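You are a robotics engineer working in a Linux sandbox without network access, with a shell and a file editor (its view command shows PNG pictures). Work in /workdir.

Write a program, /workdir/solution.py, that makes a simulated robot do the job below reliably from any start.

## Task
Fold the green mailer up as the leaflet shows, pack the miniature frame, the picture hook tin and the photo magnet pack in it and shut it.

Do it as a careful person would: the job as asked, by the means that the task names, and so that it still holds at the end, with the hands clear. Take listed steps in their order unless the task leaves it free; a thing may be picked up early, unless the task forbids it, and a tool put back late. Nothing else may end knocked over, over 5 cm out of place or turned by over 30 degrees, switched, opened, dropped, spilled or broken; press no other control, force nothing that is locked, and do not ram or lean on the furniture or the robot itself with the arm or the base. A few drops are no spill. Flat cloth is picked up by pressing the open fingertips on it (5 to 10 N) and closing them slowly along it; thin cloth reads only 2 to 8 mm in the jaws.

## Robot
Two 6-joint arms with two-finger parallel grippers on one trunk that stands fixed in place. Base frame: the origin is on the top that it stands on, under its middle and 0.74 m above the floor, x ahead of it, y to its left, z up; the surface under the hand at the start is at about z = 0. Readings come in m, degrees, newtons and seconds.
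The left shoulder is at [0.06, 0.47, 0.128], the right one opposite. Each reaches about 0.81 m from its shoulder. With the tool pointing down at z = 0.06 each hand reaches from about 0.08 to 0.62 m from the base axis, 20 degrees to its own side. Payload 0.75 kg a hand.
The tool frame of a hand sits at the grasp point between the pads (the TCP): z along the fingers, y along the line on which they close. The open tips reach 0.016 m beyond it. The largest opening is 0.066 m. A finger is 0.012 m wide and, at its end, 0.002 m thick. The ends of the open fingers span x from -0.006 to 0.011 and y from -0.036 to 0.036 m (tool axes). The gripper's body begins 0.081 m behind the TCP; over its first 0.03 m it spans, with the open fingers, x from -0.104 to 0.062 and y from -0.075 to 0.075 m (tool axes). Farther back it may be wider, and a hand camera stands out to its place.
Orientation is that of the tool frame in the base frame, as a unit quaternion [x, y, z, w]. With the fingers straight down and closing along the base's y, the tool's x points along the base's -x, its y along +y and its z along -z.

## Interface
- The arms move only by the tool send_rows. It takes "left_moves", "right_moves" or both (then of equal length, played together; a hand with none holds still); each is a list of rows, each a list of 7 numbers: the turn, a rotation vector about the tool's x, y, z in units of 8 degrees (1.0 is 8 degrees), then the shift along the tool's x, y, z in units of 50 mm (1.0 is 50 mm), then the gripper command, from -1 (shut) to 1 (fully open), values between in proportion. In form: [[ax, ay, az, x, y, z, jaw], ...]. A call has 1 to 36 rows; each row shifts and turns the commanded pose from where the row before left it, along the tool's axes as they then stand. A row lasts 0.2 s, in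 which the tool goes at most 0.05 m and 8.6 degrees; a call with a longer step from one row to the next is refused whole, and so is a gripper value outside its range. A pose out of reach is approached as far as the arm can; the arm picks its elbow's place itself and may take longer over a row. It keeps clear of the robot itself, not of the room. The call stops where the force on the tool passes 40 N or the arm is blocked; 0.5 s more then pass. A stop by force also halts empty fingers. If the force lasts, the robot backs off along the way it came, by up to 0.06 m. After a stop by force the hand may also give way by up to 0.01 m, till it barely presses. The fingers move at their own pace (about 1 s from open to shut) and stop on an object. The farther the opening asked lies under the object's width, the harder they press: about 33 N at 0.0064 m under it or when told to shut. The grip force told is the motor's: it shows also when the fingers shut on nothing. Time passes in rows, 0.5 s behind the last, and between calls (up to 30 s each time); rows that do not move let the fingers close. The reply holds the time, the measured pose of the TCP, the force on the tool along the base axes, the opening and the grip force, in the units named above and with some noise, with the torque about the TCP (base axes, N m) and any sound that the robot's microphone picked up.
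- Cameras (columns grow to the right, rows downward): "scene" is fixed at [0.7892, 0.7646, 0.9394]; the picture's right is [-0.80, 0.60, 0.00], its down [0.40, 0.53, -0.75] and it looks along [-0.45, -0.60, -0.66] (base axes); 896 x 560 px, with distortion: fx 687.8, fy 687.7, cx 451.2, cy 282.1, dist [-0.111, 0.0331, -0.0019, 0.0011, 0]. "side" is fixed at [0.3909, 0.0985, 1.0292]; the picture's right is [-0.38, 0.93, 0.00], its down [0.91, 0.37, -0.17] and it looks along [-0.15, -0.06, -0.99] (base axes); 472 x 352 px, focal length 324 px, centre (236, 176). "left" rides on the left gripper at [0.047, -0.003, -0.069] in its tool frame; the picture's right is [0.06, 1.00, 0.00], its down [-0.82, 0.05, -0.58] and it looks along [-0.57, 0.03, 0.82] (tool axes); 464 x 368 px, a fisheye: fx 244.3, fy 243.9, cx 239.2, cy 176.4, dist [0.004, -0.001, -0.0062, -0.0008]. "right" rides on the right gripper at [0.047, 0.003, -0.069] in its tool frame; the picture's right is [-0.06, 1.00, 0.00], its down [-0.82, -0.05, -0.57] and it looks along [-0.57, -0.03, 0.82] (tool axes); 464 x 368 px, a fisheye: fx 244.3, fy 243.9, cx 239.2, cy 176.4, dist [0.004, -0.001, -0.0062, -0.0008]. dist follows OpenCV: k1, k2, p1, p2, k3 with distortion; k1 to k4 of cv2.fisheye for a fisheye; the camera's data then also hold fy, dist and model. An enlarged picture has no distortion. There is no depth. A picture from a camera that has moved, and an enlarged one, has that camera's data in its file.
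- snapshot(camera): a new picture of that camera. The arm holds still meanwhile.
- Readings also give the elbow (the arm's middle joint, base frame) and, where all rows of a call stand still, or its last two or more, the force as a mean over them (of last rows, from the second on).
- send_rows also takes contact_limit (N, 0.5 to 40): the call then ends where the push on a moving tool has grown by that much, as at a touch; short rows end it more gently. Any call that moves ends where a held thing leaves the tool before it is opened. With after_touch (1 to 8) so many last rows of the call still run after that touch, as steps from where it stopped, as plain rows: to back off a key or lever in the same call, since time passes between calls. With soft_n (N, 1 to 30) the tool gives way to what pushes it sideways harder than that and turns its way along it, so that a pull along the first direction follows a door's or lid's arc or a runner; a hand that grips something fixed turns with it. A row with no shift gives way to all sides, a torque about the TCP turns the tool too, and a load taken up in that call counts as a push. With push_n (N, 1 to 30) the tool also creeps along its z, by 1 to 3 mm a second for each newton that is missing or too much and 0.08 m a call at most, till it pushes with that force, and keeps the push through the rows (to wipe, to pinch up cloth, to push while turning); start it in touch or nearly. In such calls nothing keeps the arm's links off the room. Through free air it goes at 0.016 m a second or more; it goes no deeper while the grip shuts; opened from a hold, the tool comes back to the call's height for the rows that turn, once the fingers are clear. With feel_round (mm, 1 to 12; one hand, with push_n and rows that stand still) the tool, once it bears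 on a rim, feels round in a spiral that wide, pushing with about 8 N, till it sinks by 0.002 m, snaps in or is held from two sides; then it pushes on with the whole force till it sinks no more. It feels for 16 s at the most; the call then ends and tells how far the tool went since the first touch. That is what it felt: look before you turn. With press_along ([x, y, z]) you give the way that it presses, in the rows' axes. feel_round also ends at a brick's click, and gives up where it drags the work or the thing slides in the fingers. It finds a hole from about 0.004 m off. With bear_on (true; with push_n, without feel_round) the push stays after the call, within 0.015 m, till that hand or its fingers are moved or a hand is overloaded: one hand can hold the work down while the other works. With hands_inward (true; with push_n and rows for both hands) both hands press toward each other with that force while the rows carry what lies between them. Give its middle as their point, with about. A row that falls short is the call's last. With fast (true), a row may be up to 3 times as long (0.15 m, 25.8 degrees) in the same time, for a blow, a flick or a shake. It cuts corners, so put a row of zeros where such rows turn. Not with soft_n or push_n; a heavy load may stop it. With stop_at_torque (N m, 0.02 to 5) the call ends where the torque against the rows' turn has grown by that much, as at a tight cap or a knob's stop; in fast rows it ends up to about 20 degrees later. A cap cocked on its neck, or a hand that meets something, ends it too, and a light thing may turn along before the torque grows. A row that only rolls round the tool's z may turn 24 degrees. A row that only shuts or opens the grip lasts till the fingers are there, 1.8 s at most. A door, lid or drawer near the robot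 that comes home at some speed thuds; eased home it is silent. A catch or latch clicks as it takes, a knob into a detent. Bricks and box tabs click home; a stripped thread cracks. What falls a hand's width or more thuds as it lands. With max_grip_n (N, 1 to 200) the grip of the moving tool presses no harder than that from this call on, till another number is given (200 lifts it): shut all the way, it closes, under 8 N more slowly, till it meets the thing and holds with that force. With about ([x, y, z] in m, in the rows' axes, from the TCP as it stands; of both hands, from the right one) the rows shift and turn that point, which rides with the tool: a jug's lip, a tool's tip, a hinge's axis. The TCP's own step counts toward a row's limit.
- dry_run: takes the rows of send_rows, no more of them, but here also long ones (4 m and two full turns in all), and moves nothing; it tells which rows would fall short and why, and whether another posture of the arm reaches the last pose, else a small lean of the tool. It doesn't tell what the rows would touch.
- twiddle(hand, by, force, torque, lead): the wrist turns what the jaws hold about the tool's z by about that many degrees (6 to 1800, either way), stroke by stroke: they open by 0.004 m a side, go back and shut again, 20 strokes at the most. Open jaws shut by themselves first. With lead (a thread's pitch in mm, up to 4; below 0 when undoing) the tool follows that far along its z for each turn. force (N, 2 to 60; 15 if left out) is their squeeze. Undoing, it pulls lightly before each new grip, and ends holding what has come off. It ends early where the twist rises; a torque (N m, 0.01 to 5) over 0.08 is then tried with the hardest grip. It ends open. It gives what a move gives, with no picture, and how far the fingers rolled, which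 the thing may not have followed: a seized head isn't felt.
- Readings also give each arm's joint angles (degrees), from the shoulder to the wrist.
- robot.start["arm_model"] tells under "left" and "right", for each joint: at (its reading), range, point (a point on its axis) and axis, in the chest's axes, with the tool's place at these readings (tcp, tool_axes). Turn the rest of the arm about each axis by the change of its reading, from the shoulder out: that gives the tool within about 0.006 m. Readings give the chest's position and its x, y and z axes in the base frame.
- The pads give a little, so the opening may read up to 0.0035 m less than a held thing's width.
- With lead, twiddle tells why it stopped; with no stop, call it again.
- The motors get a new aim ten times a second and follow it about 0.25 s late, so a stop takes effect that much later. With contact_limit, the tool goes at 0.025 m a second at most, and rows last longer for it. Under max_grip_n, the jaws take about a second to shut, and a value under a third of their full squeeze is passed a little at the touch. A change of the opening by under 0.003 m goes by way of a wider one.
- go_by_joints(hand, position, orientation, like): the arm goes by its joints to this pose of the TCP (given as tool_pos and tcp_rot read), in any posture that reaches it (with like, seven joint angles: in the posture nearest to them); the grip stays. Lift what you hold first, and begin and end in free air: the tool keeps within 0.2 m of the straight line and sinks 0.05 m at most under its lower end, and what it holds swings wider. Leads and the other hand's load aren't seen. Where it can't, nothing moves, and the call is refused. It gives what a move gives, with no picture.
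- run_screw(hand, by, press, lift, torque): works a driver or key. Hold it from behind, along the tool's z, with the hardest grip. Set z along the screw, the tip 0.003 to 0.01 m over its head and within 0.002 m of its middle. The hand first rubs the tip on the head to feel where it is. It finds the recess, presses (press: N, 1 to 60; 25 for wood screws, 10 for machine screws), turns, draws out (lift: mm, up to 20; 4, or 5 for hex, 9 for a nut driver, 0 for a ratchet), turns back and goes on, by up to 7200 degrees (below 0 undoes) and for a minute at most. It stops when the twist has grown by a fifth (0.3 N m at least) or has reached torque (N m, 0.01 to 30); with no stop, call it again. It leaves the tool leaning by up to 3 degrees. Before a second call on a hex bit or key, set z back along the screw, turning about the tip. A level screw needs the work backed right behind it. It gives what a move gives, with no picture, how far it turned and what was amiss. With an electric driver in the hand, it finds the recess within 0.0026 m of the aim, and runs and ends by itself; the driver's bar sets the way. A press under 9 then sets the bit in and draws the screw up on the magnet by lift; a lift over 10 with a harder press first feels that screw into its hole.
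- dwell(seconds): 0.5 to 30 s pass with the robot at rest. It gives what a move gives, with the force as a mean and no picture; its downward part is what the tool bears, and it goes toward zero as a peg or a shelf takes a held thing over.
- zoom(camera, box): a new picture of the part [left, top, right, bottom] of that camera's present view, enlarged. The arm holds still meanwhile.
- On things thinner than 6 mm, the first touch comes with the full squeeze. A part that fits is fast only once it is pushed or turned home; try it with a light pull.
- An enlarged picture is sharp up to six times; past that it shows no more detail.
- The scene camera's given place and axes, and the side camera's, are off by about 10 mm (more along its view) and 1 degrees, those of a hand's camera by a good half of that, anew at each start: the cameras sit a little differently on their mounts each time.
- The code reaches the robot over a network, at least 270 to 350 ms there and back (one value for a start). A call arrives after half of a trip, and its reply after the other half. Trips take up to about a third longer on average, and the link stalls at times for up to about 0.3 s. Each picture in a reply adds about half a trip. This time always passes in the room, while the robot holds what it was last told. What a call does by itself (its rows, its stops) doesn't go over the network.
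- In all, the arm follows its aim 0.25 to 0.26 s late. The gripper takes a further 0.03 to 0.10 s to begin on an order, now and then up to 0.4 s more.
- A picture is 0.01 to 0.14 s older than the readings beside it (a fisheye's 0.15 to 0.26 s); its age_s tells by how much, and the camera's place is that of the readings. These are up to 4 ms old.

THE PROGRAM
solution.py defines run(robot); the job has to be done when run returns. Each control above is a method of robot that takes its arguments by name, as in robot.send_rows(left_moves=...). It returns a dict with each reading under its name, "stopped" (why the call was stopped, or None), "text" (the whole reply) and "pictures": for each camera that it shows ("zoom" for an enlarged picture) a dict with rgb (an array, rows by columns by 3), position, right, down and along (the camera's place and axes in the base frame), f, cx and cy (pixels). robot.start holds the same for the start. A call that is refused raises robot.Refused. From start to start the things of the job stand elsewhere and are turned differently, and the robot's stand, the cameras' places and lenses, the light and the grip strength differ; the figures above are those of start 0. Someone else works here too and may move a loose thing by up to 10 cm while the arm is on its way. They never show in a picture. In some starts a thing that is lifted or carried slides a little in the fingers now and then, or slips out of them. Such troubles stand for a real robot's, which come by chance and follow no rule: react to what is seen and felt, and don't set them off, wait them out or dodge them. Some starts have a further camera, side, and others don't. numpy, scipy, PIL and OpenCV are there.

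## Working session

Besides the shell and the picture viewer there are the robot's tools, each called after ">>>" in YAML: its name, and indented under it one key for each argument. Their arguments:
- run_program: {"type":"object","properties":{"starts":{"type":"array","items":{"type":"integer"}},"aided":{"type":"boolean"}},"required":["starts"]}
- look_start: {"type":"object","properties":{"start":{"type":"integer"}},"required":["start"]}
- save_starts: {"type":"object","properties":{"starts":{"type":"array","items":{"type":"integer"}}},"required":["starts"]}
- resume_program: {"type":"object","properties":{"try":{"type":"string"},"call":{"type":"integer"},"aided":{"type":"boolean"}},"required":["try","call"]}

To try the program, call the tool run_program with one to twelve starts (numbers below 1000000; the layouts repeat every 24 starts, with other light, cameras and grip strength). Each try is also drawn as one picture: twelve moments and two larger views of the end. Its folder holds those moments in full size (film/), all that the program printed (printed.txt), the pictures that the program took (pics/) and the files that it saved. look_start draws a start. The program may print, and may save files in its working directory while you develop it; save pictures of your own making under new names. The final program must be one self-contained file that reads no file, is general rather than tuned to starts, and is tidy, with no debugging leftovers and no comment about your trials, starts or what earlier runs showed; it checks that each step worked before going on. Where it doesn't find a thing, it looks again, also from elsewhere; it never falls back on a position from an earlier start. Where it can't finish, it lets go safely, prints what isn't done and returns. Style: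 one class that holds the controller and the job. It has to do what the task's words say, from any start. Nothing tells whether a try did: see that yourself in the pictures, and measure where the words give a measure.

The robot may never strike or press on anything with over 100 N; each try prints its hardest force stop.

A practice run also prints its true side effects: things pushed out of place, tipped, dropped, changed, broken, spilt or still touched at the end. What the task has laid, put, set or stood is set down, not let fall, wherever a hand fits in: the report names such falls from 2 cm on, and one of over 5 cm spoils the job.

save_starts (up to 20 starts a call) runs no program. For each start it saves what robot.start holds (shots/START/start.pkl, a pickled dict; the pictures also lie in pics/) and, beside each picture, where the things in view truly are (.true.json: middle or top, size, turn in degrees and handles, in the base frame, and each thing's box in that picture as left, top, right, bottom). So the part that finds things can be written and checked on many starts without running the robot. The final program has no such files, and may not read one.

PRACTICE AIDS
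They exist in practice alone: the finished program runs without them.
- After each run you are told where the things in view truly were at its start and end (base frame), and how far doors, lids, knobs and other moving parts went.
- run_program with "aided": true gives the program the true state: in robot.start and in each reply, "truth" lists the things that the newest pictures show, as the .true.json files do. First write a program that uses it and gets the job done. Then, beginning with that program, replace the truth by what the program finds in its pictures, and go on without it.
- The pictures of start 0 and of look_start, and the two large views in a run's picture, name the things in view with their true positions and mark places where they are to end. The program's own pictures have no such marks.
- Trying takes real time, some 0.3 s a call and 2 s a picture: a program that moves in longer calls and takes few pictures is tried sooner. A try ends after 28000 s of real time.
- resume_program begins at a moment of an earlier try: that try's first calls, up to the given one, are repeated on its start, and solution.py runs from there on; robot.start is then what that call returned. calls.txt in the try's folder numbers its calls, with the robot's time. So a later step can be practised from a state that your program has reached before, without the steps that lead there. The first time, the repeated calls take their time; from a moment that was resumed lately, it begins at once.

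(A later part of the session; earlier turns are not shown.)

View /tmp/s.jpg

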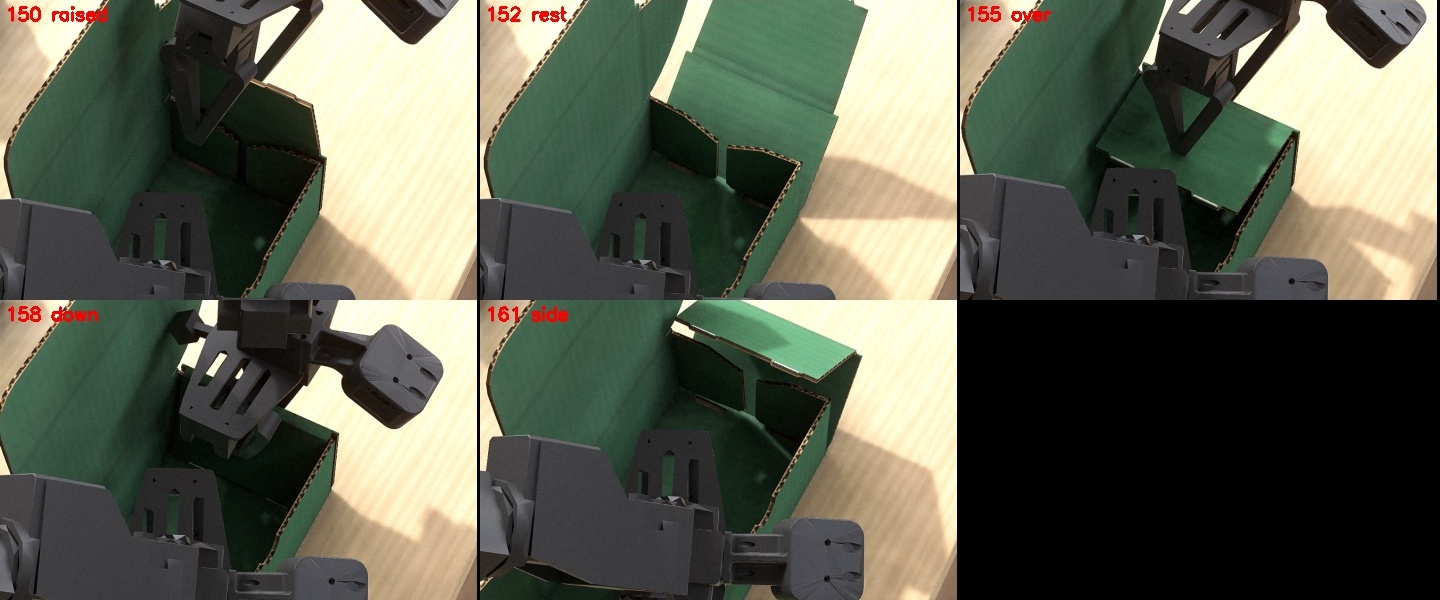

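```bash
cd /workdir; wc -l dev/*.py
```

```text
   26 dev/chk.py
   17 dev/e1.py
   17 dev/e10.py
    4 dev/e11.py
    3 dev/e12.py
    3 dev/e13.py
    3 dev/e14.py
    3 dev/e15.py
    3 dev/e16.py
   16 dev/e2.py
   18 dev/e3.py
   14 dev/e4.py
   25 dev/e5.py
   16 dev/e6.py
   19 dev/e7.py
   28 dev/e8.py
   27 dev/e9.py
   29 dev/fric.py
   19 dev/fric2.py
  170 dev/job.py
   87 dev/job0.py
  108 dev/job1.py
   32 dev/kin.py
  190 dev/lib.py
  116 dev/lib0.py
    8 dev/mk.py
   56 dev/mock.py
   46 dev/plan.py
   66 dev/pnp.py
   20 dev/stiff.py
   12 dev/top.py
   24 dev/vis.py
 1225 total
```

```bash
cd /workdir; cat dev/lib.py
```

```text
import numpy as np, time, pickle, cv2
from scipy.spatial.transform import Rotation as Ro, Slerp
LOG=open('log.txt','w')
def log(*a): print(*a,file=LOG,flush=True)
def unit(v): v=np.asarray(v,float); return v/np.linalg.norm(v)
def rot(ax,a): return Ro.from_rotvec(unit(ax)*np.radians(a)).as_matrix()
def rz(a): c,s=np.cos(np.radians(a)),np.sin(np.radians(a)); return np.array([[c,-s,0],[s,c,0],[0,0,1]])
def ry(a): c,s=np.cos(np.radians(a)),np.sin(np.radians(a)); return np.array([[c,0,s],[0,1,0],[-s,0,c]])
def rx(a): c,s=np.cos(np.radians(a)),np.sin(np.radians(a)); return np.array([[1,0,0],[0,c,-s],[0,s,c]])
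def frame(z,x=None,y=None):
    z=unit(z)
    if x is not None:
        x=unit(np.array(x,float)-z*np.dot(x,z)); y=np.cross(z,x)
    else:
        y=unit(np.array(y,float)-z*np.dot(y,z)); x=np.cross(y,z)
    return np.stack([x,y,z],1)
def lean(tilt,toward):
    t,a=np.radians([tilt,toward]); return np.array([np.sin(t)*np.cos(a),np.sin(t)*np.sin(a),-np.cos(t)])
def arc(hinge,dirv,r,a):
    a=np.radians(a); return np.array(hinge,float)+r*(np.cos(a)*np.array(dirv,float)+np.sin(a)*np.array([0,0,1.]))
def ri(v): return str(np.round(v).astype(int).tolist()).replace(' ','')
HANDS=('left','right'); SIDE={'left':1,'right':-1}
K=np.array([43,265,227,10,37,10.4]); LO=np.array([-175,-104,2,-175,-105,-175]); HI=np.array([175,70,178,175,126,175])
def fk(h,q,full=False):
    sg=SIDE[h]; S=np.array([0.06,0.47*sg,0.128]); A=rz(-sg*q[0])
    E=S+A@ry(q[1]+11.3)[:,2]*0.3059; F=A@ry(q[1]+q[2]); W=E+F[:,2]*0.3; G=F@rz(-sg*q[3]); R=G@ry(q[4])@rz(-sg*q[5])
    p=W+0.2*R[:,2]
    if full: return p,R,[(S,np.array([0,0,-sg])),(S,A[:,1]),(E,A[:,1]),(W,-sg*F[:,2]),(W,G[:,1]),(W,-sg*R[:,2])]
    return p,R
def ik(h,p,R,near=None):
    sg=SIDE[h]; Wc=p-0.2*R[:,2]-[0.06,0.47*sg,0.128]
    az=np.degrees(np.arctan2(Wc[1],Wc[0])); r=np.hypot(*Wc[:2]); D=np.linalg.norm(Wc); a,b=0.3059,0.3
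    if D>a+b: return None
    up=np.arctan2(r,Wc[2])-np.arccos((a*a+D*D-b*b)/(2*a*D)); fo=np.degrees(np.arctan2(r-a*np.sin(up),Wc[2]-a*np.cos(up)))
    M=(rz(az)@ry(fo)).T@R; e=np.degrees([np.arctan2(M[1,2],M[0,2]),np.arccos(np.clip(M[2,2],-1,1)),np.arctan2(M[2,1],-M[2,0])])
    q2=np.degrees(up)-11.3; q=np.array([-sg*az,q2,fo-q2,-sg*e[0],e[1],-sg*e[2]])
    if near is None: return q
    c=[q,q*[1,1,1,1,-1,1]+[0,0,0,180,0,180]]; c=[near+(x-near+180)%360-180 for x in c]
    return min(c,key=lambda x:abs(x-near).sum())
def lag(q,b):
    g=6.3*np.sin(np.radians(q[1]+11.3))+3.8*np.sin(np.radians(q[1]+q[2]))
    return np.array([0.07,0.153*g-0.265,0.08,-0.88,0.11,0.34])-b*np.array([0.12,0.247+0.079*g,0.47,0.29,0.22,0.22])
class Pose:
    "p: fingertip point in the base frame (m), R: tool axes, jaw: opening in mm, F: force to exert"
    def __init__(s,p,R,jaw,F=(0,0,0)): s.p,s.R,s.jaw,s.F=np.array(p,float),R,jaw,np.array(F,float)
TIP=0.015
class Dev:
    def __init__(s,robot,state=None):
        s.robot=robot; s.r=robot.start; s.n=0; s.truth={}; s.O=np.zeros(3); s.yaw=0.
        s.dq={h:np.zeros(6) for h in HANDS}; s.cmd={}; s.at={}; s.b={}; s.qd={}; s.trim={}; s.shown={}; s.brace=None
        if state: s.__dict__.update(pickle.loads(state))
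        else:
            s.cams={k:{a:b for a,b in v.items() if a!='rgb'}|{'shape':v['rgb'].shape} for k,v in robot.start['pictures'].items()}
            for h in HANDS: s.resync(h); s.at[h].jaw=66
        s.take(s.r); s.marks={}; s.pics=[]
    def read(s,h): return np.array(s.r[h+'_tool_pos']),Ro.from_quat(s.r[h+'_tcp_rot']).as_matrix()
    def q(s,h):
        j=np.delete(s.r[h+'_joint angles'],2); q=ik(h,*s.read(h),near=j); return (j if q is None else q)+s.dq[h]
    def here(s,h):
        p,R=fk(h,s.q(h)); return Pose(p+R[:,2]*TIP,R,s.at[h].jaw if h in s.at else 66)
    def resync(s,h):
        s.cmd[h]=s.read(h); s.at[h]=s.here(h); s.qd[h]=s.q(h); s.b[h]=np.zeros(6); s.trim[h]=np.zeros(6)
    def settle(s,h):
        q=s.q(h); s.cmd[h]=fk(h,q-s.dq[h]-lag(q,s.b[h]))
    def setdq(s,h,dq): s.dq[h]=np.array(dq,float); s.at[h]=s.here(h); s.qd[h]=s.q(h)
    def mark(s,name):
        s.marks[name]=(s.n,pickle.dumps({k:v for k,v in s.__dict__.items() if k not in('robot','r','marks','pics','at')}|{'at_':{h:vars(a) for h,a in s.at.items()}}))
        pickle.dump(s.marks,open('marks.pkl','wb')); log('MARK',name,s.n)
    def take(s,r):
        if hasattr(s,'at_'): s.at={h:Pose(**a) for h,a in s.at_.items()}; del s.at_
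        if 'time' in r: s.r=r
        s.seen={t['name']:t for t in r.get('truth',[])}; s.truth.update(s.seen)
    def call(s,name,**k):
        r=getattr(s.robot,name)(**k); s.n+=1; s.take(r)
        if r.get('stopped') and 'as was asked' not in r['stopped']: log('  STOP',r['stopped'][:150])
        for l in r['text'].split('\n'):
            if 'sound' in l or 'click' in l or 'heard' in l or 'short' in l: log('  TEXT',l[:170])
        return r
    def sync(s):
        m=s.truth['green mailer']; s.O=np.array([*m['centre'][:2],0]); s.yaw=m['yaw']-90
        f=[s.truth[n] for n in s.seen if n.startswith('green mailer ') and 'pivot' in s.truth[n] and n.endswith(('outer wall',))]
        if f:
            d=(np.array(f[0]['pivot'])-s.O)*(1 if 'right' in f[0]['name'] else -1); s.yaw=(s.yaw+np.clip((np.degrees(np.arctan2(d[1],d[0]))-90-s.yaw+180)%360-180,-.5,.5)*0.6)
    def W(s,p): return s.O+rz(s.yaw)@(np.array(p,float)/1000)
    def M(s,p): return rz(-s.yaw)@(np.array(p)-s.O)*1000
    def pose(s,p,R,jaw=0,off=(0,0,0),F=(0,0,0)):
        R=rz(s.yaw)@R; return Pose(s.W(p)-R@np.array(off)/1000,R,jaw,rz(s.yaw)@F)
    def rel(s,h,d,jaw=None,F=None):
        a=s.at[h]; return Pose(a.p+rz(s.yaw)@np.array(d)/1000,a.R,a.jaw if jaw is None else jaw,a.F if F is None else rz(s.yaw)@F)
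    def aim(s,h,g):
        q=ik(h,g.p-g.R[:,2]*TIP,g.R,s.qd[h])
        if q is None or (q<LO).any() or (q>HI).any(): raise RuntimeError(f'{h} cannot reach {s.M(g.p).round()} {q}')
        s.b[h]=np.clip(s.b[h]+(q-s.qd[h])/0.08*(not s.raw and not(s.brace and s.brace[0]==h)),-1,1); s.qd[h]=q
        tau=np.array([a@np.cross(g.p-o,g.F) for o,a in fk(h,q,True)[2]])
        return fk(h,q-s.dq[h]-lag(q,s.b[h])+s.trim[h]+np.degrees(tau/K))
    def move(s,left=None,right=None,v=0.18,w=36,hold=0,raw=False,**kw):
        s.raw=raw
        paths={h:(p if isinstance(p,list) else [p]) for h,p in(('left',left),('right',right)) if p}
        if s.brace and s.brace[0] in paths: s.brace=None
        if s.brace and not kw:
            h,p,R,jaw,n=s.brace; paths[h]=[Pose(p,R,jaw,[*-0.6*g.F[:2],-n]) for g in paths[HANDS[h=='left']]]
        rows={h:[] for h in paths}
        for i in range(max(len(p) for p in paths.values())):
            goal={h:p[min(i,len(p)-1)] for h,p in paths.items()}; A=dict(s.at); turn={h:Ro.from_matrix(A[h].R.T@g.R).as_rotvec() for h,g in goal.items()}
            k=int(np.ceil(max(max(1,np.linalg.norm(g.p-A[h].p)/((v[i] if isinstance(v,list) else v)*0.2),np.degrees(np.linalg.norm(turn[h]))/(w*0.2)) for h,g in goal.items())-1e-6))
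            for t in np.arange(1,k+1)/k:
                aims={h:s.aim(h,Pose(A[h].p+t*(g.p-A[h].p),A[h].R@Ro.from_rotvec(t*turn[h]).as_matrix(),g.jaw,A[h].F+t*(g.F-A[h].F))) for h,g in goal.items()}
                st={h:(a[0]-s.cmd[h][0],Ro.from_matrix(s.cmd[h][1].T@a[1]).as_rotvec()) for h,a in aims.items()}
                m=int(max(max(np.linalg.norm(d)/0.0495,np.linalg.norm(r)/0.148) for d,r in st.values()))+1
                for h,(d,r) in st.items():
                    for j in range(m):
                        R=s.cmd[h][1]@Ro.from_rotvec(r*j/m).as_matrix()
                        rows[h].append([*map(float,np.degrees(r)/8/m),*map(float,R.T@d/0.05/m),float(goal[h].jaw/33-1)])
                    s.cmd[h]=aims[h]
            s.at.update(goal)
        for h in rows: rows[h]+=[[0.]*6+[rows[h][-1][6]]]*hold
        for i in range(0,len(next(iter(rows.values()))),36):
            r=s.call('send_rows',**{h+'_moves':x[i:i+36] for h,x in rows.items()},**kw)
            if r['stopped'] or 'out of reach' in r['text']:
                r['stopped']=r['stopped'] or 'short'
                for h in HANDS: s.resync(h)
                break
        return r
    def fly(s,left=None,right=None,**kw):
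        r=s.move(left,right,**kw)
        for h,p in(('left',left),('right',right)):
            if p and not r['stopped']: s.settle(h)
        return r
    def angles(s):
        return ' '.join(f"{short(n)}={t['now']:.0f}" for n,t in sorted(s.seen.items()) if abs(t.get('now',0))>=0.95)
    def show(s,tag):
        s.sync(); y0=getattr(s,'y0',s.yaw); s.y0=s.yaw
        if abs(y0-s.yaw)>15 and tag!='slide': s.look('spun'); s.show('spun'); raise RuntimeError('spun')
        o=[f"{h[0].upper()} {ri(s.M(s.here(h).p))} e{ri(s.M(s.here(h).p)-s.M(s.at[h].p))} F{ri(rz(-s.yaw)@s.r[h+'_force'])} w{s.r[h+'_gripper_width']*1000:.0f}" for h in HANDS if s.shown.get(h) is None or np.linalg.norm(s.shown[h]-s.here(h).p)>0.002]
        s.shown={h:s.here(h).p for h in HANDS}
        m=s.truth.get('green mailer')
        log(f"[{s.n}] {tag}:",' | '.join(o),'| box',*((ri(np.array(m['centre'])*1000),round(m['yaw']-90),m['tilt'] or '') if m else ()),'|',s.angles())
    def proj(s,c,P):
        d=np.asarray(P)-c['position']; return np.array([c['f']*(d@c['right'])/(d@c['along'])+c['cx'],c['f']*(d@c['down'])/(d@c['along'])+c['cy']])
    def look(s,tag,cam='scene',at=(0,0,40),size=220):
        if cam in HANDS: r=s.call('snapshot',camera=cam); p=r['pictures'][cam]
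        else:
            c=s.cams[cam]; P=s.W(at); u=s.proj(c,P); h=c['f']*size/1000/np.linalg.norm(P-c['position']); H,Wd=c['shape'][:2]
            box=[max(0,u[0]-h),max(0,u[1]-h*H/Wd),min(Wd,u[0]+h),min(H,u[1]+h*H/Wd)]
            r=s.call('zoom',camera=cam,box=[int(b) for b in box]); p=r['pictures']['zoom']
        im=p['rgb'][...,::-1].copy(); im=cv2.resize(im,(int(im.shape[1]*300/im.shape[0]),300),interpolation=cv2.INTER_AREA)
        t=np.zeros((300,480,3),np.uint8); t[:,:im.shape[1]]=im[:,:480]
        cv2.putText(t,f'{s.n} {tag}',(5,20),0,0.6,(0,0,255),2); s.pics.append(t)
        P=s.pics+[t*0]*(-len(s.pics)%3)
        cv2.imwrite('sheet.jpg',np.vstack([np.hstack(P[i:i+3]) for i in range(0,len(P),3)]))
        return p
CAL={(241,-77):{'left':[.2,-1.6,2,1.8,-3.6,0],'right':[0]*6},(320,-36):{'left':[-.1,.2,-.3,-1.2,1.3,.4],'right':[-1.9,-.5,.5,3.5,1.2,-3.2]},(246,-76):{'left':[.4,-.4,.4,-.8,-.9,2.6],'right':[.9,1,-1.2,-3.6,2.1,-.7]}}
def known(s):
    s.sync(); key=tuple(int(round(v*1000)) for v in s.O[:2])
    for h in HANDS: s.setdq(h,CAL[key][h])
    return {241:2,320:4,246:16}[key[0]]
def touch(s,n=7,**G):
    s.move(**{h:Pose(g.p,g.R,g.jaw,(0,0,-n)) for h,g in G.items()},v=.04,hold=1)
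    for h in G: s.at[h].p[2]=s.here(h).p[2]
def bear(s,h,n=8,rows=10,along=(0,0,-1)):
    R=s.cmd[h][1]; s.call('send_rows',**{h+'_moves':[[0.]*6+[s.at[h].jaw/33-1]]*rows},push_n=n,bear_on=True,press_along=(R.T@rz(s.yaw)@np.array(along,float)).tolist())
    s.resync(h)
def _tree():
    T={'base':(None,(0,0),(1,0),[(-56.5,-93.2),(56.5,-93.2),(56.5,93.2),(-56.5,93.2)])}
    sym=lambda h:h+[(x,-y) for x,y in h[::-1]]
    T['front']=('base',(56.5,0),(1,0),sym([(56.5,91.6),(127.5,91.6),(127.5,11),(121,9),(116.5,1)]))
    T['back']=('base',(-56.5,0),(-1,0),sym([(-56.5,91.6),(-127.3,91.6)]))
    T['lid']=('back',(-127.3,0),(-1,0),sym([(-127.3,83),(-236,83)]))
    T['tuck']=('lid',(-236,0),(-1,0),sym([(-236,78),(-280,78),(-287.5,76.5),(-294,72),(-298.5,65.5),(-300,58)]))
    for g,n in((1,'+'),(-1,'-')):
        f=lambda P,w=1:[(w*x,g*y) for x,y in P]; ear=[(59,90),(59,140),(63,143.8),(109,143.8),(123,119),(125,90)]
        T['fear'+n]=('front',(0,90*g),(0,g),f(ear)); T['bear'+n]=('back',(0,90*g),(0,g),f(ear,-1))
        T['wing'+n]=('lid',(0,82*g),(0,g),f([(-229,82),(-206.3,145.5),(-175,145.5),(-155.6,129),(-143,116),(-136,105.5),(-130.5,92),(-129.5,82)]))
        T['outer'+n]=('base',(0,93.2*g),(0,g),f([(-57.5,93.2),(-57.5,164.3),(57.5,164.3),(57.5,93.2)]))
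        T['top'+n]=('outer'+n,(0,164.3*g),(0,g),f([(-56,164.3),(-54,171.2),(54,171.2),(56,164.3)]))
        T['inner'+n]=('top'+n,(0,171.2*g),(0,g),f([(-54,171.2),(-51,242.5),(51,242.5),(54,171.2)]))
    return T
TREE=_tree()
def panels(ang):
    out={}
    for n,(par,h,d,poly) in TREE.items():
        R,t=out[par][:2] if par else (np.eye(3),np.zeros(3)); h=np.array([*h,1.5]); Q=rot(np.cross([*d,0],[0,0,1]),ang.get(n,0))
        R,t=R@Q,t+R@(h-Q@h); out[n]=(R,t,np.c_[poly,np.full(len(poly),1.5)]@R.T+t)
    return out
def short(n):
    w=n.split()[2:]; g={'right':'+','left':'-'}.get(w[0],''); w=' '.join(w[1:] if g else w)
    return {'front wall':'front','back wall':'back','front ear':'fear','back ear':'bear','lid wing':'wing','outer wall':'outer','wall top':'top','inner wall':'inner','lid':'lid','tuck flap':'tuck'}.get(w,w.split()[-1])+g
def tool(tilt,az,roll=0):
    "tool leaning by tilt toward azimuth az (wrist side); roll 0: jaws close in the lean plane, tool x to the left of az"
    return rz(az)@ry(tilt)@frame((0,0,-1),x=(0,1,0))@rz(roll)
```

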